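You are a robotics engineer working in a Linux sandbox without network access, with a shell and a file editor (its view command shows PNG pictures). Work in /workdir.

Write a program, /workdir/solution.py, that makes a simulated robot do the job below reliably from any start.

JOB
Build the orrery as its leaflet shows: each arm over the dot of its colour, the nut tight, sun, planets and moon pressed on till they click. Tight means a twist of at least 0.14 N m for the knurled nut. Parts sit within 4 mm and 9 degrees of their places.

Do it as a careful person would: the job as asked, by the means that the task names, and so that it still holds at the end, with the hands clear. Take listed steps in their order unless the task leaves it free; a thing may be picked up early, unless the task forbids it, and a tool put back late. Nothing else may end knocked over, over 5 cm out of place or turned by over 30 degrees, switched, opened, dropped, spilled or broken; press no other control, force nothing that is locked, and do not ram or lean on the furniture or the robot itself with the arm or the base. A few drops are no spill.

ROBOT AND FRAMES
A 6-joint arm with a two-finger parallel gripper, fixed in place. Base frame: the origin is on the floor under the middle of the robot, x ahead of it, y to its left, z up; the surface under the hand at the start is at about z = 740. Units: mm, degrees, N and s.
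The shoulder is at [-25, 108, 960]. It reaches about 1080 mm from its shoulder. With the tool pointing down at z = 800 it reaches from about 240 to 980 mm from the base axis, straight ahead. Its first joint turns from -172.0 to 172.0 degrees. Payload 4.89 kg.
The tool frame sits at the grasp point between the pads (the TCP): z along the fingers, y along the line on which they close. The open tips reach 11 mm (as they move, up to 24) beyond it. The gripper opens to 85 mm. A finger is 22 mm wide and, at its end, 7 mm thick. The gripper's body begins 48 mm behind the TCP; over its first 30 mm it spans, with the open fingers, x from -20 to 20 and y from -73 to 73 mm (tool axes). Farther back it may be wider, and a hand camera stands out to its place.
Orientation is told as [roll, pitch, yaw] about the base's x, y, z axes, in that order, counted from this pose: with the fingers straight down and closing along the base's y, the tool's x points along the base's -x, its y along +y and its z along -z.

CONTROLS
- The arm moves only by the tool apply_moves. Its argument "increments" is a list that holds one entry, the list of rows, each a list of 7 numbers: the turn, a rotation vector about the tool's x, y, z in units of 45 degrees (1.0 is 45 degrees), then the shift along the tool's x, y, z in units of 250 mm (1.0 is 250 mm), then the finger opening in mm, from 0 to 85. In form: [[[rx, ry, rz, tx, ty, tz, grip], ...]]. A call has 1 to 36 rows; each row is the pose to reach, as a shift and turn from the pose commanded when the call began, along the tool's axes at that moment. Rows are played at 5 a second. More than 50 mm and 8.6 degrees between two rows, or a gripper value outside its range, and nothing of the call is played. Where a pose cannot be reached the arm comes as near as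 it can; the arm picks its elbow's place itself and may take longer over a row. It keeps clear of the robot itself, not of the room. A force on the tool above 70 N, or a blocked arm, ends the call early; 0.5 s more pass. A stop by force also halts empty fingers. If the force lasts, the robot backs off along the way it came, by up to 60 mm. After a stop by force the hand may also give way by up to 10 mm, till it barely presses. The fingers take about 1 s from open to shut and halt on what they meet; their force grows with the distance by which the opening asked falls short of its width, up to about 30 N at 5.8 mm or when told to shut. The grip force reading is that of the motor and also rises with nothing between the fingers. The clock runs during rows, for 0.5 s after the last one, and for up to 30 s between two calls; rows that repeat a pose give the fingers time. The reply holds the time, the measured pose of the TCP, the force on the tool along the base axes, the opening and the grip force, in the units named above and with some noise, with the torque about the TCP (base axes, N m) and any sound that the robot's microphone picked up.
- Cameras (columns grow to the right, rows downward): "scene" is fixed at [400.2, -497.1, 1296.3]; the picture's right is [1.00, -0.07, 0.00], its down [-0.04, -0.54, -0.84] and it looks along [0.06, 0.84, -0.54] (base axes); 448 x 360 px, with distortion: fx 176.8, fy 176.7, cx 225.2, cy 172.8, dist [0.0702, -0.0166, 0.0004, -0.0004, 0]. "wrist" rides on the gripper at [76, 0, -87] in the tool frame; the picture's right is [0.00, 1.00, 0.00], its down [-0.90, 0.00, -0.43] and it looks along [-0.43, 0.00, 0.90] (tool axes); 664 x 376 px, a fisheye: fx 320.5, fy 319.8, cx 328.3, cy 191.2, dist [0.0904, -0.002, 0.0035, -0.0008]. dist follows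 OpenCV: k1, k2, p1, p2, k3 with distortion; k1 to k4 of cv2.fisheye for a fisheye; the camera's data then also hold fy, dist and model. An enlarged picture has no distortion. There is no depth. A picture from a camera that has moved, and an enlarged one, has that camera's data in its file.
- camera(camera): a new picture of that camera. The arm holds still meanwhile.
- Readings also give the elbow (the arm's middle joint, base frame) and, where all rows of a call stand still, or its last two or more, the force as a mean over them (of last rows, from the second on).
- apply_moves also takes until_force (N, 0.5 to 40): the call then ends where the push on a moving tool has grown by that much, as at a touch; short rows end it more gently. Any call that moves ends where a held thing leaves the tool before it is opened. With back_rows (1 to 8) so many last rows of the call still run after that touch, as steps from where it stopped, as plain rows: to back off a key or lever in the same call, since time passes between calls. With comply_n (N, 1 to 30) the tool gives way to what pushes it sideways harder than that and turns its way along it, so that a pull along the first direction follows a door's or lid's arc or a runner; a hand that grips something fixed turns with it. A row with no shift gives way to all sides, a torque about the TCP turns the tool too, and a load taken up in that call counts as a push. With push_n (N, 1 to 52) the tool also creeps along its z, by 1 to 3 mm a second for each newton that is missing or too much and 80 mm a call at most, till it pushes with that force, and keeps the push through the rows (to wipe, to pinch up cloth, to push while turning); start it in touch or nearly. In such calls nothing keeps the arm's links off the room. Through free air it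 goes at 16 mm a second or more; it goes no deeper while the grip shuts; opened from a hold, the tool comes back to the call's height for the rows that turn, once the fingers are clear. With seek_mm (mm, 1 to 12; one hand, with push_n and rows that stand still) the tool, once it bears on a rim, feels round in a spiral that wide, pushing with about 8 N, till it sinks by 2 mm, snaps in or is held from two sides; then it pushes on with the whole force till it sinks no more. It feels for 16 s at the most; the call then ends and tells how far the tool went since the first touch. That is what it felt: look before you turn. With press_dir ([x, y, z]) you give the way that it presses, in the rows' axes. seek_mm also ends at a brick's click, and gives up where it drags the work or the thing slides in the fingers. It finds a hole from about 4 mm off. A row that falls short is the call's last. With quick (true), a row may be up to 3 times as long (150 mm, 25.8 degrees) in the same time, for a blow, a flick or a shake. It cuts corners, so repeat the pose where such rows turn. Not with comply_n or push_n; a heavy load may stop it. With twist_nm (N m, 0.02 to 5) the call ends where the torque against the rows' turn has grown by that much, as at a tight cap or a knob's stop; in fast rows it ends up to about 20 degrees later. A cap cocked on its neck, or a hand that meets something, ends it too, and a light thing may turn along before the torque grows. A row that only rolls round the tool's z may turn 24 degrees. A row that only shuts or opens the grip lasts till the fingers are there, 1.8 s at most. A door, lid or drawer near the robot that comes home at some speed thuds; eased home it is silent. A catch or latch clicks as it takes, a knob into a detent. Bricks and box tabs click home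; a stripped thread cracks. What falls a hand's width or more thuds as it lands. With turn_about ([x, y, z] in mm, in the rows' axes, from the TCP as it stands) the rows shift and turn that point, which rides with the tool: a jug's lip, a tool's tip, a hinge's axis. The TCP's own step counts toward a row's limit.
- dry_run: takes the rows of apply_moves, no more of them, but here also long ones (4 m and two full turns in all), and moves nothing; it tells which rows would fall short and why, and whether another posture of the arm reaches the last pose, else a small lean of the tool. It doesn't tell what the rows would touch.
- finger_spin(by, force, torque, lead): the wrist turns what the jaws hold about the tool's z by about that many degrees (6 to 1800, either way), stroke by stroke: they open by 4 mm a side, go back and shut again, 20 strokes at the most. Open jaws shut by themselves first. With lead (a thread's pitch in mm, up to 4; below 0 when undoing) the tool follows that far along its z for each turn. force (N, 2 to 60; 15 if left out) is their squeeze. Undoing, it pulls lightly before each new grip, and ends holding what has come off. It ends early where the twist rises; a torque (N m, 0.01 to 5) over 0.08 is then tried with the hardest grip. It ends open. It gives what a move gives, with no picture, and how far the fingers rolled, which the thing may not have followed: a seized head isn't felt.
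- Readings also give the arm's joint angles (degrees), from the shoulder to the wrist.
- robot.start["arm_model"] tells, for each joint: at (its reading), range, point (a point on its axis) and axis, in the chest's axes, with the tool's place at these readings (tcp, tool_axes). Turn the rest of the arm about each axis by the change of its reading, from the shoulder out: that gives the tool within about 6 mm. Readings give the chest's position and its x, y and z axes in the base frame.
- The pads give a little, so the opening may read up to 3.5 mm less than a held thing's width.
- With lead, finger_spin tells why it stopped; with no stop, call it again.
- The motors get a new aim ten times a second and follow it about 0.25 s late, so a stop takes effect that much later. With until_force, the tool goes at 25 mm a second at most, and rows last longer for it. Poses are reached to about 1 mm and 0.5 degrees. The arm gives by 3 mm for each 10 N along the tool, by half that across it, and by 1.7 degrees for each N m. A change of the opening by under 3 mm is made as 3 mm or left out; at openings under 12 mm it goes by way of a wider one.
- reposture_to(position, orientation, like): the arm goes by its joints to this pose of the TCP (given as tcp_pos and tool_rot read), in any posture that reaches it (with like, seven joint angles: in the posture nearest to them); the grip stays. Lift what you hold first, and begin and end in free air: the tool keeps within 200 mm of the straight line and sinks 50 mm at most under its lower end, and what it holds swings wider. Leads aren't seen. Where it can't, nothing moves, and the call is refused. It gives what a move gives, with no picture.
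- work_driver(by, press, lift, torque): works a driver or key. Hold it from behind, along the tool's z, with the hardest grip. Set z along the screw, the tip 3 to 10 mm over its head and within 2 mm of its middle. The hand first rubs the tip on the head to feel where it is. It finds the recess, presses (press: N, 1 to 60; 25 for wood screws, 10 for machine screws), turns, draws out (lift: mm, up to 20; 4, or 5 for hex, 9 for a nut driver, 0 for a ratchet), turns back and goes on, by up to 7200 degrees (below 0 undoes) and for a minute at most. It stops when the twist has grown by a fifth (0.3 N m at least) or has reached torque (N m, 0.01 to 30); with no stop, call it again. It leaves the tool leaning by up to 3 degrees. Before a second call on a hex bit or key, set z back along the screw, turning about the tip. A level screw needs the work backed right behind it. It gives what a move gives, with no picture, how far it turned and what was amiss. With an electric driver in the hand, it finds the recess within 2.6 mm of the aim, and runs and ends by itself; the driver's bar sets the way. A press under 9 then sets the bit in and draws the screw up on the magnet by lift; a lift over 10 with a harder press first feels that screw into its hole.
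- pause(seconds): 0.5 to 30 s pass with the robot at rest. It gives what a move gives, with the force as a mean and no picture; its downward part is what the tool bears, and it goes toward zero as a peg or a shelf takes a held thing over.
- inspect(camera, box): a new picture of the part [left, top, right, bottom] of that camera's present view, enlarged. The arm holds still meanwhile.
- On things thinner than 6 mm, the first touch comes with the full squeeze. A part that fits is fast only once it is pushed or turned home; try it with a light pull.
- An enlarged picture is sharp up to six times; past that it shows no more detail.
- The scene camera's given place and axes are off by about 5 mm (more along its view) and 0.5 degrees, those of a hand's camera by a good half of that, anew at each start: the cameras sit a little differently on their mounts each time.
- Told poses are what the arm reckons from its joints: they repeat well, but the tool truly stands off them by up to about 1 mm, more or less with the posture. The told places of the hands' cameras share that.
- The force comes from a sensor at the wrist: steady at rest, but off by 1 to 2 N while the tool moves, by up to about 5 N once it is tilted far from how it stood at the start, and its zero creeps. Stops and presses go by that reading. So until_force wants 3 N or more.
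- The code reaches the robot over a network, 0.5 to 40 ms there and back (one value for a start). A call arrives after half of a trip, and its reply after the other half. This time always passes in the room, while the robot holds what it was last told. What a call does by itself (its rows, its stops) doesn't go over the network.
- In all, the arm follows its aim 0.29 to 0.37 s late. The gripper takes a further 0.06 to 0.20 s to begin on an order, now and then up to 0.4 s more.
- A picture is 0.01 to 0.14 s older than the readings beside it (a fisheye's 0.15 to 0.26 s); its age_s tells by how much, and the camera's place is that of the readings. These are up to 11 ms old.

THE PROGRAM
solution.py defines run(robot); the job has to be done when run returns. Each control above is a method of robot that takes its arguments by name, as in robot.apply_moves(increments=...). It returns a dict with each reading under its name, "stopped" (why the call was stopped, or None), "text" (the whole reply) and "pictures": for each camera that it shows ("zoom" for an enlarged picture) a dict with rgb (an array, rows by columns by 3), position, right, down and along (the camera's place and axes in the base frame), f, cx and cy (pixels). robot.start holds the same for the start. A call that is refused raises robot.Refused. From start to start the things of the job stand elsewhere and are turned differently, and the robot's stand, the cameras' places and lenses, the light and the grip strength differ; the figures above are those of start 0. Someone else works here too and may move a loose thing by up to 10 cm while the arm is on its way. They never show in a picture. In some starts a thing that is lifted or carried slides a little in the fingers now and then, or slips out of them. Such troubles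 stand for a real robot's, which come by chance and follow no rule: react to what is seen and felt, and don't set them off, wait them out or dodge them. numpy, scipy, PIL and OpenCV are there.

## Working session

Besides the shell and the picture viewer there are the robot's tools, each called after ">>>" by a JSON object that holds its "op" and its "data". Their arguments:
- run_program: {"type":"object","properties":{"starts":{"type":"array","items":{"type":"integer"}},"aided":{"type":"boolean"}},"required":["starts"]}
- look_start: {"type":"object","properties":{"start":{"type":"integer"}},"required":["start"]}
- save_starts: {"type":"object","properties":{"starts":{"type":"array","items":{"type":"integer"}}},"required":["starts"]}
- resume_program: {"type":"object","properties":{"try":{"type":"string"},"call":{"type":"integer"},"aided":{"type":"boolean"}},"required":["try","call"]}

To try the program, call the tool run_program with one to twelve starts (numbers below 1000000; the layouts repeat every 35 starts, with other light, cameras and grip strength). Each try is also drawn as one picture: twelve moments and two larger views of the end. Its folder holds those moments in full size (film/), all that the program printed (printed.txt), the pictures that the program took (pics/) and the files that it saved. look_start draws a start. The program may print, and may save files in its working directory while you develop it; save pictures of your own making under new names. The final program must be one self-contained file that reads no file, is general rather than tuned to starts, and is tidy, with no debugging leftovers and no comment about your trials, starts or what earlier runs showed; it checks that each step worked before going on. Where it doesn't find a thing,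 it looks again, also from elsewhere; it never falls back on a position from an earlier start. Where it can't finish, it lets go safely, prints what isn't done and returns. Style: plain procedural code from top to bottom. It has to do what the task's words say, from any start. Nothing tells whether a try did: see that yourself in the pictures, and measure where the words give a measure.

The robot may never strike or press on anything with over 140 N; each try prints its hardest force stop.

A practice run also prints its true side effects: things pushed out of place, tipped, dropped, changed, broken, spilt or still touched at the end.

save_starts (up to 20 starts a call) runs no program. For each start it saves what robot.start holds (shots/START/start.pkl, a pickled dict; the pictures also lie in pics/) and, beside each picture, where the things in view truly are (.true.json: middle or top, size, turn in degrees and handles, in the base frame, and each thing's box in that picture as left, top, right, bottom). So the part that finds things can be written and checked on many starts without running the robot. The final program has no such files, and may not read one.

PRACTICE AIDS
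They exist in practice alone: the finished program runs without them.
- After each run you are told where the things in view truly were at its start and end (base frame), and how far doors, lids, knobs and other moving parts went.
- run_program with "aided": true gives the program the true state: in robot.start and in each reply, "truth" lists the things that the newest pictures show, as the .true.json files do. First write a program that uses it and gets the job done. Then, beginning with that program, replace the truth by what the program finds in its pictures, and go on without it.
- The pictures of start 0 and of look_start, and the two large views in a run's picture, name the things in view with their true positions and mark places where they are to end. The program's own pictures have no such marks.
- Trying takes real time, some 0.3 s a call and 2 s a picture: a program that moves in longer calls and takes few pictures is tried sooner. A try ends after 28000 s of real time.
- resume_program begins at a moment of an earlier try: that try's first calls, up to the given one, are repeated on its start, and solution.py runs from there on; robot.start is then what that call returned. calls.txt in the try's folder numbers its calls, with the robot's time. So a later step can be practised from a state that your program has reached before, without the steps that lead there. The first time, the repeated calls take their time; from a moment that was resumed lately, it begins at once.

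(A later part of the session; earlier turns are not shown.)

```bash
cd /workdir; cat src/g_parts.py src/g_qfallen.py
```

```text
# ---------------------------------------------------------------- the parts
# A ring (gear, arm, nut) is at the middle of its underside, a sphere at the middle of its ball.
# Its axes have z upwards as it is mounted, and x along an arm's bar or towards a flat of the hole.

def drum(radius, low, high, x=0.0):
    """Points on an upright cylinder."""
    flat = np.mgrid[-radius:radius:2.0, -radius:radius:2.0, 0:1].reshape(3, -1).T
    rim = heading(np.linspace(0, 360, int(3 * radius) + 3)) * radius
    return [x, 0, 0] + np.vstack([flat[length(flat) < radius] + UP * z for z in (low, high)]
                                 + [rim + UP * z for z in np.linspace(low, high, int((high - low) / 6) + 2)])


def globe(radius, count):
    """Points on a ball."""
    z = np.linspace(-1, 1, count)[:, None]
    return radius * (heading(137.508 * np.arange(count)) * np.sqrt(1 - z ** 2) + UP * z)


def make_arm(colour):
    reach, height = ARMS[colour]
    posts = [reach] + [MOON_POST] * (colour == "blue")
    shape = [drum(HUB_RADIUS, 0, 12), drum(FOOT_RADIUS, 0, BAR_HEIGHT, reach)] + [drum(6, 0, height, x) for x in posts]
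    shape += [drum(4, 0, BAR_HEIGHT, x) for x in np.arange(15, posts[-1], 5.0)]
    return Record(name=colour + " arm", kind="arm", colour=colour, width=2 * HUB_RADIUS, height=12.0,
                  reach=reach, posts=posts, shape=np.vstack(shape))


def make_sphere(name):
    colour, radius = SPHERES[name]
    stem, sleeve, brim = radius + SLEEVE, 8.0 if name == "sun" else 6.0, 20.0 if colour == "purple" else 0.0
    shape = [globe(0.96 * radius, int(4 * radius ** 2)), drum(sleeve, -stem, -radius), drum(max(brim, 1.0), -0.8, 0.8)]
    return Record(name=name, kind="sphere", colour=colour, width=2 * max(radius, brim), radius=radius, stem=stem,
                  sleeve=sleeve, brim=brim, shape=np.vstack(shape))


def make_parts():
    """The parts by name, in the order in which they are mounted."""
    rings = [Record(name="gear", kind="gear", width=54.0, height=10.0, shape=np.vstack([drum(27, 0, 6), drum(13, 0, 10)])),
             *map(make_arm, ARMS), Record(name="nut", kind="nut", width=27.0, height=12.0, shape=drum(13.5, 0, 12))]
    for i, ring in enumerate(rings):
        ring.seat, ring.pivot = SEAT + sum(below.height for below in rings[:i]), getattr(ring, "reach", 0.0)
    parts = rings + [make_sphere(name) for name in SPHERES]
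    for part in parts:
        part.at, part.axes, part.mounted, part.fell, part.failed = None, np.eye(3), False, False, []
    return {part.name: part for part in parts}


def cloud(part, at, axes):
    return part.shape @ axes.T + at


def mounted_pose(part):
    """Where a part belongs on the orrery."""
    if part.kind != "sphere":
        return at_height(state.base, part.seat), turn(UP, state.base[2] + (state.dots[part.colour] if part.kind == "arm" else 0))
    return pin_place(part) + UP * (part.stem - PIN_LENGTH), np.eye(3)


def pin_place(part):
    """The top of the pin that takes a sphere."""
    if part.name == "sun":
        return at_height(state.base, THREAD_TOP)
    colour, out = ("blue", MOON_POST) if part.name == "moon" else (part.colour, ARMS[part.colour][0])
    return at_height(state.base, PIN_TOP) + heading(state.base[2] + state.dots[colour]) * out


def top_outline(part):
    """The edges of a ring's upper face, in its own axes."""
    top = UP * part.height
    if part.kind == "nut":
        return np.vstack([circle(top, 12.5), circle(top, 3.3, count=24)])
    return np.vstack([circle(top, HUB_RADIUS), hexagon(top, HOLE_FLATS)])


def bar_outline(part, far):
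    return np.vstack([line([17, side, BAR_HEIGHT], [far, side, BAR_HEIGHT], 10) for side in (-4, 4)])


def sphere_outline(part, at, axis, eye):
    """The ball's rim (48 points), then the edges of the sleeve and of the planet's ring, as seen from eye."""
    end = at - axis * part.stem
    mouth = np.vstack([circle(end, part.sleeve, axis, 20), circle(end, part.sleeve - 4, axis, 8)])
    if (eye - end) @ axis > 0:
        mouth[:, 6] = (mouth[:, :3] - end) @ (eye - end) > 0
        mouth[20:, 6] = 0
    outline = np.vstack([ball_rim(at, part.radius, eye), mouth,
                         rod_sides(end + axis * 0.7, end + axis * 8, part.sleeve, eye)])
    if part.brim:
        face = axis * np.sign((eye - at) @ axis) * 0.8
        crossing = eye + (outline[:, :3] - eye) * (((at - eye) @ axis) / ((outline[:, :3] - eye) @ axis))[:, None]
        outline[((outline[:, :3] - at) @ face < 0) & (length(crossing - at) < part.brim + 0.5), 6] = 0
        outline = np.vstack([outline, circle(at + face, part.brim, axis, 48)])
    sight = unit(outline[48:, :3] - eye)
    behind = (length(np.cross(sight, at - eye)) < part.radius + 0.4) & (length(outline[48:, :3] - eye) > length(at - eye))
    outline[48:][behind, 6] = 0
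    return outline


def part_outline(part, at, axes, eye):
    if part.kind == "sphere":
        return sphere_outline(part, at, axes[:, 2], eye)
    return placed(top_outline(part), at, axes)


def fit_part(views, part, at, axes, doubt, reaches=(1.5, 0.9, 0.5, 0.35), frame=np.eye(3), outline=part_outline):
    """Fits a part's pose to pictures. doubt is for three shifts and three turns in the given frame."""
    def pose(x):
        return at + frame @ x[:3], Rotation.from_rotvec(frame @ x[3:], degrees=True).as_matrix() @ axes

    x, quality = fit_outline(views, lambda x, view: outline(part, *pose(x), view.eye), np.zeros(6), reaches,
                             np.array(doubt))
    return *pose(x), quality


def sleeve_foot(part, at, tilt):
    """The height of the lowest point of a sphere's sleeve."""
    return at[2] - part.stem * np.cos(np.radians(tilt)) - part.sleeve * np.sin(np.radians(tilt))


def fit_sphere(views, part, at):
    """The pose of a sphere whose ball is near at, and how well the views bear it out."""
    def evidence(at, axes):
        foot = sleeve_foot(part, at, angle_between(axes[:, :, 2], UP)) - TABLE
        total = 10 * np.minimum(foot + 1.5, 0) - 1.5 * np.clip(foot, 0, 4)
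        for view in views:
            outlines = np.array([sphere_outline(part, at, one[:, 2], view.eye)[48:] for one in axes])
            total += (edge_score(view, outlines, view.focal[0] / 600) - 0.25) * outlines[..., 6].sum(-1)
            sleeves = at - axes[:, None, :, 2] * (part.radius + np.array([3.0, 5.0, 7.0]))[:, None]
            brass = likeness(sample(tints(view), project(view, sleeves)), "brass").mean(1)
            total += (brass - 0.5) * outlines[:, 28:44, 6].sum(-1) / 2
        return total

    def rim(x, view):
        return ball_rim(x, part.radius, view.eye)

    rises, reach = np.arange(max(TABLE + part.radius - 1 - at[2], -26), 27, 2.0), max(part.radius, 7.0)
    centres = [fit_anywhere(views, rim, at, rises, reach)[0]]
    standing = centres[0]
    if part.brim:
        centres.append(fit_outline(views, rim, at, (3.5, 2.0, 1.0, 0.5), 10.0)[0])
        standing = fit_anywhere(views, lambda x, view: sphere_outline(part, x, UP, view.eye), at, rises, 7.0)[0]
    lying = np.array([turn(UP, yaw) @ turn([0, 1, 0], tilt) for tilt in (45, 58, 68, 77, 86, 97, 109, 128, 148, 162, 175)
                      for yaw in range(0, 360, 6 if tilt < 120 else 15)])
    fits = [fit_part(views, part, standing, np.eye(3), [3, 3, 3, 0.01, 0.01, 0.01])]
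    fits += [fit_part(views, part, centre, lying[i], [2, 2, 2, 4, 4, 6], (1.0, 0.6, 0.35))
             for centre in centres for i in np.argsort(-evidence(centre, lying))[:4]]
    merits = [evidence(at, axes[None])[0] + 60 * quality + 6 * (i == 0) for i, (at, axes, quality) in enumerate(fits)]
    return fits[int(np.argmax(merits))]


def fit_ring(views, part, at, yaw):
    """The pose of a ring that lies flat near at, and how well the views bear it out."""
    def outline_of(x, view):
        bar = [bar_outline(part, part.reach - 13)] if part.kind == "arm" else []
        return placed(np.vstack([top_outline(part)] + bar), x[:3], turn(UP, x[3]))

    at = at + best_shift(views[:1], lambda _: placed(top_outline(part)[:40], at, np.eye(3)), 2.5)[0]
    if part.kind == "gear":
        yaw = max(np.arange(0.0, 60.0, 3.0), key=lambda a: sum(edge_score(view, outline_of([*at, a], view)) for view in views))
    x, quality = fit_outline(views, outline_of, [*at, yaw], (1.5, 0.9, 0.5, 0.35), np.array([4, 4, 1.0, 5]))
    return x[:3], turn(UP, x[3]), quality


def arm_direction(views, part, at):
    """The bearing at which the views show this arm's bar leaving a hub at this place, and how clearly."""
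    shape = np.vstack([bar_outline(part, part.reach - 13), circle([part.reach, 0, BAR_HEIGHT], FOOT_RADIUS, count=14)])
    yaws = np.arange(0.0, 360.0, 1.0)
    outlines = np.array([placed(shape, at, turn(UP, yaw)) for yaw in yaws])
    scores = np.array([edge_score(view, outlines, max(1.5, view.focal[0] / 350)) for view in views])
    scores = np.sort(scores, 0)[-3:].mean(0)
    yaw = yaws[scores.argmax()]
    painted = np.vstack([line([20, 0, BAR_HEIGHT], [part.reach - 15, 0, BAR_HEIGHT], 12),
                         circle([part.reach, 0, BAR_HEIGHT], 7.5, count=8)])
    paint = tints_at(views, placed(painted, at, turn(UP, yaw))[:, :3])
    costs = colour_costs(paint) if len(paint) else np.full(6, 9.0)
    return yaw, scores.max() * (list(ARMS)[costs.argmin()] == part.colour)


def look_alikes(part):
    """Places on other parts and on the dial that could be taken for this part."""
    places = []
    for other in state.parts.values():
        if other is not part and other.at is not None and other.kind != "sphere":
            spots = [0] + (other.posts if other.kind == "arm" else [])
            places += [other.at + other.axes[:, 0] * out for out in spots
                       if part.kind != "sphere" or other.kind == "arm"]
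    if part.kind == "sphere" and part.colour in state.dots:
        places.append(dot_place(part.colour))
    if part.colour == "yellow" if part.kind == "sphere" else True:
        places.append(at_height(state.base, DIAL))
    return np.array([place[:2] for place in places] + [[1e6, 1e6]])


def dot_place(colour):
    return at_height(state.base, DIAL) + heading(state.base[2] + state.dots[colour]) * DOT_CIRCLE


def ball_map(views, grid, part):
    """How much each point of a grid looks like the middle of the part's ball."""
    step = length(grid[0, 1] - grid[0, 0])
    half = int((1.25 * part.radius + 5) / step)
    out = length(np.mgrid[-half:half + 1, -half:half + 1].T) * step
    inner, outer = out < part.radius - 1, (out > 1.25 * part.radius + 1) & (out < half * step)
    kernel = (inner / inner.sum() - 1.3 * outer / outer.sum()).astype(np.float32)
    total, count = np.zeros((2, *grid.shape[:2]), np.float32)
    for window, like, free in from_above(views, lambda view: likeness(tints(view), part.colour), grid):
        free = cv2.erode(free, disc(0.7 * part.radius / step))
        total[window] += free * cv2.filter2D(like, -1, kernel)
        count[window] += free
    return total / (count + 0.3)


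def sightings(views, part, middle, radius):
    """Places within about radius of middle where the views may show a part, the likeliest first."""
    def grid_at(z, step):
        return level_grid(middle[:2] - radius, int(2 * radius / step), step, z)

    found = []
    if part.kind == "sphere":
        for z in [middle[2]] if middle[2] > HEX_TOP else TABLE + 0.9 * part.radius + np.array([0, 11, 23]):
            grid = grid_at(z, 1.0 if radius < 200 else 2.0)
            found += [(at, score, 0.0) for at, score in peaks(ball_map(views, grid, part), grid, 8, 0.2)]
    else:
        outer, inner = {"gear": (26.0, 6.5), "arm": (HUB_RADIUS, 6.5), "nut": (12.7, 3.3)}[part.kind]
        on_dial = [level_grid(state.base[:2] - 85, 170, 1.0, DIAL + part.height)] if part.fell else []
        for grid in [grid_at(TABLE + part.height, 1.0)] + on_dial:
            scores = outline_maps(views, grid, [circle(np.zeros(3), r, count=64) for r in (outer, inner)])
            scores = np.sqrt(np.maximum(scores, 0.02).prod(0))
            for at, score in peaks(scores, grid, 14, 0.17):
                at = at - UP * part.height
                yaw, clear = arm_direction(views, part, at) if part.kind == "arm" else (0.0, 1.0)
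                found += [(at, score * clear, yaw)] * bool(clear > 0.25)
    taken, best = look_alikes(part), []
    for at, score, yaw in sorted(found, key=lambda sighting: -sighting[1]):
        if length(taken - at[:2]).min() > 11 or at[2] > HEX_TOP:
            best.append(Record(at=at, yaw=yaw, score=score))
            taken = np.vstack([taken, at[:2]])
    return best


# ---------------------------------------------------------------- rings that have fallen and lie anyhow

def drum_outline(low, high, radius, eye, around, along):
    """The rims and sides of cylinders between the points low and high, as seen from eye."""
    low, high = low[..., None, :], high[..., None, :]
    axis = unit(high - low)
    side = unit(np.cross(axis, eye - low))
    front, a = np.cross(side, axis), np.linspace(0, 2 * np.pi, around, endpoint=False)[:, None] + 0.1
    pieces = [(end + radius * (np.cos(a) * side + np.sin(a) * front), np.cos(a) * front - np.sin(a) * side,
               (((eye - end) * facing).sum(-1, keepdims=True) > 0) | (np.sin(a) > 0)) for end, facing in ((low, -axis), (high, axis))]
    pieces += [(low + (high - low) * np.linspace(0.15, 0.85, along)[:, None] + radius * edge, axis, 1.0) for edge in (side, -side)]
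    return np.concatenate([np.concatenate([points, tangents + 0 * points, visible + 0 * points[..., :1]], -1)
                           for points, tangents, visible in pieces], -2)


def ring_outline(part, at, axes, eye, detail=2):
    """The edges of a whole ring, for any number of poses."""
    def point(x, z):
        return at + axes[..., 0] * x + axes[..., 2] * z

    drums = {"gear": [(0, 0, 6, 26, 10, 1), (0, 6, 10, 13, 8, 0), (0, 0, 10, 6.5, 4, 0)],
             "nut": [(0, 0, 12, 13, 12, 2), (0, 0, 12, 3.3, 4, 0)], "arm": [(0, 0, 12, HUB_RADIUS, 8, 1)]}[part.kind]
    outlines = []
    if part.kind == "arm":
        collar = ARMS[part.colour][1] - PIN_LENGTH
        drums += [(part.reach, 0, BAR_HEIGHT, FOOT_RADIUS, 6, 0)] + [(x, 6, collar - 3, 2.3, 0, 5) for x in part.posts]
        drums += [(x, collar - 3, collar, 6, 2, 0) for x in part.posts]
        side = unit(np.cross(axes[..., 0], eye - at))
        half = 4 * np.abs((side * axes[..., 1]).sum(-1)) + 2 * np.abs((side * axes[..., 2]).sum(-1))
        outlines.append(drum_outline(point(5, 2), point(part.reach - 3, 2), half[..., None, None], eye, 0, 8 * detail))
    outlines += [drum_outline(point(x, low), point(x, high), radius, eye, around * detail, along * detail)
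                 for x, low, high, radius, around, along in drums]
    return np.concatenate(outlines, -2)


def edge_field(view, blur):
    """For twelve directions, how clear an edge across each lies within about blur mm of each pixel, from 0 to 255."""
    if getattr(view, "blur", None) != blur:
        _, cosine, sine = edge_tensor(colours(view))
        strength = 255 * np.clip((np.hypot(cosine, sine) ** 0.5 - 2) / 4, 0, 1)
        direction, size = np.degrees(np.arctan2(sine, cosine)) / 2, blur * view.focal[0] / (view.eye[2] - TABLE)
        fields = (strength * np.clip(1.7 - np.abs(wrapped(direction - 15 * k, 180)) / 15, 0, 1) for k in range(12))
        view.field = np.array([cv2.GaussianBlur(cv2.dilate(np.uint8(one), disc(size)), (0, 0), size / 2) for one in fields])
        view.blur = blur
    return view.field


def pose_scores(views, part, at, axes, blur):
    """How well each of many poses of a ring lies on the edges of the views that show it."""
    total, count = np.zeros(len(at)), np.zeros(len(at))
    for view in views:
        inside = np.nonzero(shown(view, project(view, at + axes[..., 0] * part.pivot / 2)))[0]
        for some in np.array_split(inside, len(inside) // 1000 + 1) if len(inside) else []:
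            outlines = ring_outline(part, at[some], axes[some], view.eye, 1)
            pixels, normals = outline_pixels(view, outlines)
            seen = usable(view, outlines, pixels)
            column, row = np.moveaxis((pixels * seen[..., None] + 0.5).astype(int), -1, 0)
            direction = (np.degrees(np.arctan2(normals[..., 1], normals[..., 0])) / 15).round().astype(int) % 12
            marks = np.where(seen, edge_field(view, blur)[direction, row, column] / 255, 0.3 * outlines[..., 6])
            total[some] += marks.sum(-1) / outlines[..., 6].sum(-1)
            count[some] += 1
    return total / np.maximum(count, 2)


def evolve(views, part, at, axes, blur):
    """Varies guessed poses by about blur mm and keeps the twenty best, the best first."""
    parents = np.arange(len(at)).repeat(25)
    spread = 0.8 * blur * (np.arange(len(parents)) % 25 > 0)[:, None] * state.random.normal(size=(len(parents), 6))
    pivot = at[parents] + axes[parents, :, 0] * part.pivot + spread[:, :3]
    axes = axes[parents] @ Rotation.from_rotvec(spread[:, 3:] / [20, part.pivot + 15, part.pivot + 15]).as_matrix()
    at = pivot - axes[..., 0] * part.pivot
    best = np.argsort(-pose_scores(views, part, at, axes, blur))[:20]
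    return at[best], axes[best]


def foot_sightings(views, part, middle, radius):
    """Places where the views may show the coloured foot of an arm, the likeliest first."""
    foot, found, best = Record(colour=part.colour, radius=8.0), [], []
    for z in TABLE + np.arange(4.0, 100, 6):
        grid = level_grid(middle[:2] - radius, int(radius), 2.0, z)
        found += peaks(ball_map(views, grid, foot), grid, 6, 0.08)
    taken = [dot_place(part.colour)] + [other.at for other in state.parts.values() if other.kind == "sphere" and other.at is not None]
    for at, _ in sorted(found, key=lambda peak: -peak[1] * (0.3 if length(np.array(taken) - peak[0]).min() < 14 else 1.0)):
        if all(length((at - other) * [1, 1, 0.5]) > 13 for other in best):
            best.append(at)
    return best[:5]


def arm_guesses(views, part, middle, radius):
    """All ways in which an arm may lie with its foot where one is seen."""
    axes = Rotation.from_euler("xyz", np.mgrid[-180:180:20, -40:41:8, 0:360:4].reshape(3, -1).T, degrees=True).as_matrix()
    for foot in foot_sightings(views, part, middle, radius):
        at = foot - axes @ [part.reach, 0, 2]
        above = (at[:, 2] > TABLE - 8) & (foot[2] + axes[:, 2, 2] * ARMS[part.colour][1] > TABLE - 6)
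        yield at[above], axes[above]


def wheel_guesses(views, part, middle, radius):
    """The gear or nut flat, aslant or on edge, on the table, a board or the dial, wherever the table is not bare."""
    places = level_grid(middle[:2] - radius, int(radius / 1.5), 3.0, 0).reshape(-1, 3)
    places = places[KDTree(look_alikes(part)).query(places[:, :2])[0] > 11]
    for tilt, yaws in ((0, [0]), (25, range(0, 360, 90)), (90, range(0, 180, 20))):
        for level in (TABLE, TABLE + 11, DIAL):
            centres = places + UP * (level + part.width / 2 * np.sin(np.radians(tilt)) + part.height / 2 * np.cos(np.radians(tilt)))
            seen = [(shown(view, pixels), length(sample(tints(view), pixels)[:, :2]) < 0.07)
                    for view in views for pixels in [project(view, centres)]]
            centres = centres[sum(visible & bare for visible, bare in seen) < 0.3 * sum(visible for visible, _ in seen)]
            for axes in (turn(heading(yaw), tilt) for yaw in yaws):
                yield centres - axes[:, 2] * part.height / 2, np.tile(axes, (len(centres), 1, 1))


def fit_fallen(views, part, middle, radius):
    """Poses of a ring fallen within radius of middle, each with how well the views bear it out; the best first."""
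    if part.kind == "sphere" or not part.fell:
        return []
    views, guesses, groups, fits = list(map(copy, views)), [(np.zeros((1, 3)), [np.eye(3)], [0.0])], [], []
    for at, axes in (arm_guesses if part.kind == "arm" else wheel_guesses)(views, part, middle, radius):
        scores = pose_scores(views, part, at, axes, 2.0)
        best = np.argsort(-scores)[:4000]
        guesses.append((at[best], axes[best], scores[best]))
    at, axes, scores = map(np.concatenate, zip(*guesses))
    pivots = at + axes[..., 0] * part.pivot
    while len(groups) < 14 and scores.max() > 0:
        apart = np.maximum(length(at - at[scores.argmax()]), length(pivots - pivots[scores.argmax()]))
        alike = apart < 9 + 0.3 * part.pivot
        best = np.argsort(-scores * alike)[:20]
        groups.append((at[best], axes[best]))
        scores[alike] = 0
    for blur in (2.0, 1.4, 1.0, 0.7, 0.5):
        groups = [evolve(views, part, at, axes, blur) for at, axes in groups]
    for at, axes in groups:
        seeing = [view for view in views if shown(view, project(view, cloud(part, at[0], axes[0]))).mean() > 0.6]
        if len(seeing) > 1:
            fits.append(fit_part(seeing, part, at[0], axes[0], [3, 3, 3, 5, 5, 5], outline=ring_outline))
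        else:
            fits.append((at[0], axes[0], 0.0))
    return sorted(fits, key=lambda fit: -fit[2])
```

```bash
cd /workdir; cat src/h_map.py src/i_move.py src/j_find.py
```

```text
# ---------------------------------------------------------------- what stands in the way
# Maps hold, for each cell of the table, the height of what stands there, or 0.

CELL, MAP_CELLS = 2.0, 720
LEVELS = np.array([0, 4, 9, 14, 20, 26, 33, 41, 50, 60, 72, 86, 100, 115, 130, 150, 180, 220, 260, 300.0])
BASE_SHAPE = np.vstack([drum(78, TABLE, DIAL), drum(20, DIAL, SEAT), drum(3, SEAT, THREAD_TOP)])


def cells(points):
    index = np.clip(((points[..., :2] - state.corner) / CELL + 0.5).astype(int), 0, MAP_CELLS - 1)
    return index[..., 1], index[..., 0]


def cells_behind(view, labels):
    """For each level and cell, the label of the pixel that lies in line with it."""
    pixels = grid_pixels(view, level_grid(view.eye[:2] - 900, 900, CELL, TABLE))
    flat = cv2.remap(labels.astype(np.uint8), pixels, None, cv2.INTER_NEAREST)
    covered = []
    for scale in (view.eye[2] - TABLE) / (view.eye[2] - TABLE - LEVELS):
        offset = ((state.corner - view.eye[:2]) * scale + 900) / CELL
        covered.append(cv2.warpAffine(flat, np.c_[np.eye(2) * scale, offset], (MAP_CELLS, MAP_CELLS),
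                                      flags=cv2.INTER_NEAREST | cv2.WARP_INVERSE_MAP))
    return np.array(covered)


def map_clutter(views):
    """Maps the bare table, and how high things may stand: as high as few views see past them to the table or a board."""
    state.corner = state.base[:2] - MAP_CELLS * CELL / 2
    empty, seen = np.zeros((2, len(LEVELS), MAP_CELLS, MAP_CELLS), np.uint8)
    for view in map(copy, views):
        tint, clear = tints(view), cv2.dilate(finger_mask(view), disc(6)) == 0
        table = (length(tint[..., :2]) < 0.085) & (tint[..., 2] > -0.75) & (tint[..., 2] < 0.42)
        board = (length((tint[..., :2] - [-0.06, -0.18]) / [0.2, 0.135]) < 1) & (tint[..., 2] > -0.8)
        table = cv2.morphologyEx(table.astype(np.uint8), cv2.MORPH_OPEN, disc(view.focal[0] / 90))
        board = cv2.morphologyEx(board.astype(np.uint8), cv2.MORPH_OPEN, disc(view.focal[0] / 45))
        behind = cells_behind(view, clear * (1 + np.where(table, 2, board)))
        empty += behind >= np.where(LEVELS < 14, 3, 2)[:, None, None]
        seen += behind > 0
    solid = [empty[i] < (0.2 if level < 14 else 0.4) * seen[i] for i, level in enumerate(LEVELS[:-1])]
    heights = LEVELS[np.logical_and.accumulate(solid).sum(0)].astype(np.float32)
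    heights = np.minimum(heights, 150 + CELL * cv2.distanceTransform((heights > 50).astype(np.uint8), cv2.DIST_L2, 3))
    heights = np.maximum(heights, cv2.morphologyEx(heights * (heights > 50), cv2.MORPH_CLOSE, disc(5)))
    state.clutter = (TABLE + heights) * (heights > 0)
    state.table = empty[0] > 0.4 * seen[0]
    forget_clutter(BASE_SHAPE + at_height(state.base, 0))


def forget_clutter(points):
    """Takes a thing whose place is known off the map of the clutter."""
    under = np.zeros(state.clutter.shape, np.uint8)
    under[cells(points)] = 1
    under = cv2.dilate(under, disc(2)) > 0
    state.clutter[under], state.table[under] = 0, True


def height_map(without=None, built=()):
    """The clutter, the base and the parts, but for one; those in built are taken as mounted."""
    heights = state.clutter.copy()
    clouds = [BASE_SHAPE + at_height(state.base, 0)]
    for part in state.parts.values():
        if part is not without and (part.mounted or part.name in built):
            clouds.append(cloud(part, *mounted_pose(part)))
        elif part is not without and part is not state.held and part.at is not None:
            clouds.append(cloud(part, part.at, part.axes))
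    points = np.vstack(clouds)
    np.maximum.at(heights, cells(points), points[:, 2])
    return heights


def widened(heights, margin):
    grown = cv2.dilate(heights, disc(margin / CELL))
    return grown + 0.7 * margin * (grown > 0)


def link_heights(heights):
    """A map of how low the middle line of the arm's links may pass."""
    coarse = np.maximum(cv2.dilate(heights, np.ones((4, 4)))[2::4, 2::4], TABLE)
    low = np.max([cv2.dilate(coarse, disc(out / CELL / 4)) + up for out, up in ((24, 62), (40, 50), (48, 40), (56, 25), (64, 5))], 0)
    return low.repeat(4, 0).repeat(4, 1)


def obstacles(without=None, built=()):
    """Height maps for the links and, with ever wider margins, for the hand."""
    heights = height_map(without, built)
    return Record(links=link_heights(heights), touch=np.maximum(widened(heights, 1.5), TABLE + 0.9),
                  near=[widened(heights, margin) for margin in (4.0, 8.0, 16.0)])


def box_points(low, high, step):
    counts = (np.subtract(high, low) / step).astype(int) + 2
    points = np.stack(np.meshgrid(*map(np.linspace, low, high, counts)), -1).reshape(-1, 3)
    return points[np.any((points == low) | (points == high), 1)]


@lru_cache
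def hand_shape(*widths):
    """Points on the hand in its own axes, with the fingers at each of these openings."""
    half = [box_points(low, high, 4.0 if i < 2 else 7.0) for width in widths for i, (low, high) in enumerate(hand_boxes(width))]
    half += [box_points([-22, 0, -88], [22, 56 + max(widths) / 4, -48], 7.0),
             box_points([40, 0, -124], [103, 17, -80], 7.0), box_points([-61, 0, -124], [-38, 18, -80], 7.0)]
    half = np.vstack(half)
    return np.vstack([half, half * [1, -1, 1], drum(43, -200, -86)[::5]])


def link_depth(links, p, R):
    """How far the wrist and forearm dip into a map of link heights."""
    chain = posture(p, R).chain
    points = np.linspace(chain[:-1], chain[1:], 20)
    return (links[cells(points)] - points[..., 2]).max()


def crowding(maps, p, R, body, care=1.0):
    """How near the arm and the points of body (in the tool's axes) come to things; 10 or more is a touch."""
    points = p + body @ R.T
    where, cost = cells(points), (max(link_depth(maps.links, p, R), 0.0) / 3) ** 2
    for weight, heights in zip((10.0, 3.0 * care, care, 0.4 * care), [maps.touch] + maps.near):
        depth = np.clip(heights[where] - points[:, 2], 0, 40)
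        cost += weight * (min(depth.max() * 3, 1) + depth.sum() / 2000)
    return cost


def free_spots(part, room):
    """Places of bare table with room for a part, well within reach and clear of the finished orrery, the nearest first."""
    orrery = np.vstack([cloud(other, *mounted_pose(other)) for other in state.parts.values()])
    taken = np.zeros(state.clutter.shape, np.uint8)
    taken[cells(orrery)] = 1
    bare = state.table & (height_map(part) == 0) & (cv2.dilate(taken, disc(45 / CELL)) == 0)
    free = CELL * cv2.distanceTransform(bare.astype(np.uint8), cv2.DIST_L2, 5)[::6, ::6]
    grid = level_grid(state.corner, MAP_CELLS, CELL, TABLE)[::6, ::6]
    reach, aside = length((grid - state.arm.origin)[..., :2]), length(grid[..., :2] - state.base[:2])
    points = grid[(free > room) & (reach > 400) & (reach < 860) & (aside > 170) & (aside < 450)]
    spots = []
    while len(points) and len(spots) < 30:
        spots.append(points[(length(points[:, :2] - part.at[:2]) + length(points[:, :2] - state.base[:2])).argmin()])
        points = points[length(points - spots[-1]) > 40]
    return spots


# ---------------------------------------------------------------- moving about
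# A hold is the pose of a held part in the tool's axes.

def held_pose():
    return state.p + state.R @ state.hold[0], state.R @ state.hold[1]


def pose_for(hold, at, axes):
    """The tool's pose that gives a part, held so, this pose."""
    R = axes @ hold[1].T
    return at - R @ hold[0], R


def within_reach(p, R):
    """Whether the tool can come down to a pose from above."""
    return reachable(p, R, 10) and reachable(at_height(p, max(p[2] + 50, TABLE + 170)), R, 6)


def cruising_heights():
    """A map of how low the hand may pass. It leaves room for things that have been moved since they were seen."""
    spread = 270 if any(part.mounted for part in state.parts.values() if part.kind == "arm") else 130
    floor = np.full(state.clutter.shape, TABLE + 105, np.float32)
    row, column = cells(state.base)
    cv2.circle(floor, (int(column), int(row)), int(spread / CELL), float(THREAD_TOP + 12), -1)
    return np.maximum(widened(height_map(), 22), floor)


def way_over(heights, body, p0, R0, p1, R1):
    """Poses that take body over a map from one pose to another, or to straight above it."""
    poses, links = straight_way(p0, R0, at_height(p1, p0[2]), R1, 32), link_heights(height_map()) + 15
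    z = np.array([p[2] + (heights[cells(points)] - points[:, 2]).max() for p, R in poses for points in [p + body @ R.T]])
    for _ in range(2):
        z += [np.clip(link_depth(links, at_height(p, height), R), 0, 40) for (p, R), height in zip(poses, z)]
    z[0], z[-1] = max(z[0], p0[2]), max(z[-1], p1[2])
    z = np.minimum(np.maximum.accumulate(z), np.maximum.accumulate(z[::-1])[::-1])
    rows = np.arange(len(z))
    z = (z - 30 * np.abs(rows - rows[:, None])).max(1)
    way = straight_way(p0, R0, at_height(p0, z[0]), R0, 25)[1:] if z[0] > p0[2] + 0.5 else []
    way += [(at_height(p, height), R) for (p, R), height in zip(poses[1:], z[1:])]
    return way


def fly(p, R):
    """Takes the hand over all that is in the way to a pose, or to straight above it."""
    heights, body = cruising_heights(), hand_shape(round(state.width), round(state.width if state.held else state.grip))
    if state.held:
        body = np.vstack([body, cloud(state.held, *state.hold)])
    way = way_over(heights, body, *state.aim, p, R)
    if not all(reachable(*pose, 1) for pose in way):
        pan = pan_of((p + state.p) / 2)
        way = way_over(heights, body, *state.aim, at_height(state.arm.origin + heading(pan) * 620, 960), tool_frame(pan))
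        way += way_over(heights, body, *way[-1], p, R)
        if not all(reachable(*pose, 1) for pose in way):
            raise Trouble("the arm cannot get there")
    if not follow(way):
        raise Trouble("the arm was stopped on its way")


def approach(p, R, leeway=2.5):
    """Flies to above a pose and comes down to it, stopping at a touch."""
    fly(p, R)
    if length(state.p - p) > 1.6:
        move(p, R, step=10, until_force=5)
    print('short', state.p - p) if length(state.p - p) > 1.6 else 0 #dbg
    if length(state.p - p) > leeway:
        raise Trouble("the hand met something on its way down")


def go_to_see(point, distance, yaw, lean, raised):
    """Takes the camera to the view of a point that is nearest to the one asked and within reach."""
    for aside in (0, 25, -25, 50, -50, 90, -90):
        for slant in (lean, 0, -12, -24, 12, 24):
            pose = viewing_pose(point, distance, yaw + aside, slant, raised)
            if reachable(*pose, 15):
                return approach(*pose)
    raise Trouble("the camera cannot get there")


# ---------------------------------------------------------------- finding things

SURVEY_HEIGHT = TABLE + 380.0


def survey_pose(pan, outer=False):
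    radius, spin, lean = (800, 150, 22) if outer else (420, 0, 5)
    R = tool_frame(pan + spin, lean)
    return at_height(state.arm.origin + heading(pan) * radius, SURVEY_HEIGHT + 90) - R @ state.lens.eye, R


def rise_to_survey():
    """Takes the hand up, drawing it in first where it is far out."""
    if not reachable(at_height(state.p, SURVEY_HEIGHT), state.R):
        pan = pan_of(state.p)
        fly(at_height(state.arm.origin + heading(pan) * 600, 960), tool_frame(pan))
    move(at_height(state.p, max(state.p[2], SURVEY_HEIGHT)))


def calibrate(place):
    """Looks at the dial from several sides for its place and the camera's mount. Tells whether the views agree."""
    point, views, places = at_height(place, DIAL), [], []
    for yaw, lean, distance, raised in ((0, -5, 400, 0), (-110, 0, 290, 0), (0, -5, 290, 0), (110, 0, 290, 0), (60, 0, 300, 20)):
        pose = viewing_pose(point, distance, pan_of(point) + yaw, lean, raised)
        if reachable(*pose) and move(*pose):
            views.append(close_view(point, 80))
            place, quality = fit_dial(views[-1], np.r_[place[:3], 0.0], 12)
            places.append(place)
            if quality < 0.5:
                return False
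    place, mount, error = fit_mount(views, places)
    print('calibrate', place, mount, error) #dbg
    if error < 0.35:
        state.base, state.mount, state.dots = place, mount, read_dots(views, place)
    return error < 0.35


def find_base():
    rise_to_survey()
    first = pan_of(state.p)
    for offset in (0, 0, 30, 60, 20, -20, -50, -80, -40, 0):
        move(*survey_pose(np.clip(first + offset, -120, 120)))
        view = wide_view()
        place = spot_dial(view, on_level(view, view.centre, DIAL), 480)
        if place is not None:
            pixels = project(view, np.vstack([circle(at_height(place, TABLE), r)[:, :3] for r in (110, 140, 170, 200)]))
            state.wood = np.median(sample(log_colours(view), pixels)[shown(view, pixels)], 0)
            if calibrate(place):
                return
            rise_to_survey()
    raise Trouble("the orrery's base is not to be seen")


def base_in_place():
    """Tells whether the camera sees the dial about where it was, and if so takes the base's place from that."""
    view = close_view(at_height(state.base, DIAL), 72)
    place, quality = fit_dial(view, state.base, 3)
    note('dial', [view], lambda v: dial_outline(place), quality, place - state.base) #dbg
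    if quality > 0.48:
        state.base = place
    return quality > 0.48


def find_base_again():
    """Looks round about for a base that may have been moved."""
    middle = at_height(state.base, DIAL)
    for yaw, distance in ((0, 400), (70, 400), (-70, 450)):
        go_to_see(middle, distance, pan_of(middle) + yaw, 10, 8)
        place = spot_dial(close_view(middle, 190), middle, 140)
        if place is not None:
            point = at_height(place, DIAL)
            go_to_see(point, 320, pan_of(point), 0, 15)
            view = close_view(point, 75)
            place, quality = fit_dial(view, place, 4)
            note('dial moved', [view], lambda v: dial_outline(place), quality, place - state.base) #dbg
            if quality > 0.45:
                state.base = place + [0, 0, turn_of_dial(view, place)]
                forget_clutter(BASE_SHAPE + at_height(place, 0))
                return
    raise Trouble("the base is not where it was")


def turn_of_dial(view, place):
    """The multiple of 60 degrees to add to a dial's yaw for its dots to have their colours."""
    costs = dot_costs([view], place)
    return 60.0 * np.argmin([sum(costs[(k + round(state.dots[colour] / 60)) % 6][i] for i, colour in enumerate(ARMS))
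                             for k in range(6)])


def likely_places(part):
    """Where the survey may show a part, the likeliest first. Places amid tall things count less."""
    low = state.table | ((state.clutter > 0) & (state.clutter < TABLE + 20))
    low = cv2.dilate(low.astype(np.uint8), disc((part.width / 2 + 9) / CELL))
    found = sightings(state.survey, part, state.base, 580)
    for sighting in found:
        sighting.score *= 1.0 if low[cells(sighting.at)] else 0.3
    return sorted((one for one in found if one.score > 0.15), key=lambda sighting: -sighting.score)


def survey():
    """Pictures the whole table from above, maps it and notes roughly where the loose parts are."""
    rise_to_survey()
    pan, wide, state.survey = pan_of(at_height(state.base, DIAL)) + wrapped(6.0 * state.surveys, 17), [], []
    state.surveys += 1
    for outer, offsets in ((False, (44, 22, 0, -22, -44)), (True, (-30, -15, 0, 15, 30))):
        for offset in offsets:
            move(*survey_pose(pan + offset, outer))
            wide.append(wide_view())
            state.survey.append(as_view(state.robot.inspect(camera="wrist", box=[158, 0, 498, 340])["pictures"]["zoom"]))
    map_clutter(wide + state.survey)
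    loose = [part for part in state.parts.values() if not part.mounted]
    for part in loose:
        part.at = None
    for part in loose:
        for sighting in likely_places(part)[:1]:
            if sighting.score > 0.35:
                part.at, part.axes = sighting.at, turn(UP, sighting.yaw)
        print('survey', part.name, part.at) #dbg
    for part in state.parts.values():
        if part.mounted or (part.at is not None and part.kind != "sphere"):
            forget_clutter(cloud(part, part.at, part.axes))
    move(*survey_pose(pan))


def look_at(point, radius, without=None):
    """Enlarged pictures of a place from two sides that nothing hides it from."""
    maps, options, views = obstacles(without), [], []
    for yaw in pan_of(point) + np.arange(-135, 136, 22.5):
        for lean in (0, 10, -12, -24):
            for farther in (0, 70):
                p, R = viewing_pose(point, 250 + 0.7 * radius + farther, yaw, lean)
                if within_reach(p, R):
                    sight = unit(camera_at(p, R).eye - point)
                    ray = point + sight * np.arange(16, 200, 4.0)[:, None]
                    hidden = (maps.near[0][cells(ray)] > ray[:, 2]).sum()
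                    cost = 3 * crowding(maps, p, R, hand_shape(round(state.grip))) + min(hidden, 6) + 0.03 * abs(lean) + farther / 100
                    options.append(Record(pose=(p, R), sight=sight, cost=cost, roll=posture(p, R).joints[5]))
    while options and len(views) < 2:
        roll = posture(*state.aim).joints[5]
        best = min(options, key=lambda option: option.cost + abs(option.roll - roll) / 300)
        approach(*best.pose)
        views.append(close_view(point, radius))
        for option in options:
            option.cost += 0.3 * max(0.0, 34 - angle_between(option.sight, best.sight))
    return views


def close_fits(views, part, middle, radius):
    """Poses of a part that close views bear out."""
    for sighting in sightings(views, part, middle, radius)[:2]:
        fit = fit_sphere(views, part, sighting.at) if part.kind == "sphere" else fit_ring(views, part, sighting.at, sighting.yaw)
        note(part.name, views, lambda v: part_outline(part, fit[0], fit[1], v.eye), fit[2], fit[0], angle_between(fit[1][:, 2], UP)) #dbg
        if fit[2] > 0.58:
            yield fit[:2]
    for at, axes, quality in fit_fallen(views, part, middle, radius)[:1]:
        note('fallen ' + part.name, views, lambda v: ring_outline(part, at, axes, v.eye), quality, at, tilt_of(axes)) #dbg
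        if quality > 0.5:
            yield (at, axes) if is_lying(part, axes) else fit_ring(views, part, at, bearing(axes[:, 0]))[:2]


def look_for(part, at, axes):
    """Looks closely for a part near this pose, and notes its pose if it is there."""
    out = part.reach / 2 if part.kind == "arm" else 0.0
    middle, radius = at + axes[:, 0] * out, 50 + 0.8 * out
    views = look_at(at_height(middle, max(middle[2], TABLE) + 6), radius, part)
    for part.at, part.axes in close_fits(views, part, middle, radius) if views else []:
        forget_clutter(cloud(part, part.at, part.axes))
        return True
    note(part.name + ' not there', views, None, at) #dbg
    return False


def follow_up(part, found, views, middle, radius):
    """Looks closely at sightings of a part, then where the views may show it fallen. Tells whether it is found."""
    return (any(look_for(part, one.at, turn(UP, one.yaw)) for one in found)
            or any(look_for(part, at, axes) for at, axes, _ in fit_fallen(views, part, middle, radius)[:3]))


def locate(part):
    """Finds a loose part: where it was last seen, round about there, or anywhere on the table."""
    if part.at is not None:
        last = part.at
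        if look_for(part, last, part.axes):
            return
        part.at, last = None, at_height(last, TABLE + 10)
        radius = 170 + 0.5 * getattr(part, "reach", 0)
        views = look_at(last, radius)
        if views and follow_up(part, sightings(views, part, last, radius)[:2], views, last, radius):
            return
    if not part.fell and follow_up(part, likely_places(part)[:5], [], state.base, 580):
        return
    survey()
    part.at, part.fell = None, True
    if not follow_up(part, likely_places(part)[:6], state.survey, state.base, 580):
        raise Trouble(f"the {part.name} is not to be seen")


def see_held():
    """Measures from a picture how the held part sits in the fingers."""
    part = state.held
    at, axes = held_pose()
    view = close_view(at + axes[:, 2] * (part.height if part.kind != "sphere" else -3), 33)
    aside = unit(np.cross(at - view.eye, state.R[:, 1]))
    starts = [(at + aside * shift, turn(state.R[:, 1], angle) @ axes)
              for shift in np.arange(-10, 10.1, 1.0) for angle in (0, -10, 10, -20, 20, -30, 30)]
    scores = edge_score(view, np.array([part_outline(part, *start, view.eye) for start in starts]), 5.0)
    fits = [fit_part([view], part, *start, [2, 0.5, 2, 3, 5, 4], frame=state.R) for start in ((at, axes), starts[scores.argmax()])]
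    fits.append(fit_part([view], part, at, axes, [1, 0.3, 0.2, 0.4, 0.4, 0.8], frame=state.R))
    merits = [quality - 0.03 * max(length(place - at) - 2, 0) - 0.01 * max(angle_between(turned[:, 2], axes[:, 2]) - 3, 0)
              for place, turned, quality in fits]
    print('held fits', np.array(merits) * 100) #dbg
    at, axes, quality = fits[np.argmax(np.add(merits, [0.04, 0, 0]))]
    note('held', [view], lambda v: part_outline(part, at, axes, v.eye), quality, state.R.T @ (at - held_pose()[0]), Rotation.from_matrix(state.R.T @ axes @ state.hold[1].T).as_rotvec(degrees=True)) #dbg
    if quality < (0.33 if part.kind == "sphere" else 0.45):
        raise Trouble(f"the {part.name} does not sit in the fingers as it should")
    state.hold = state.R.T @ (at - state.p), state.R.T @ axes
```

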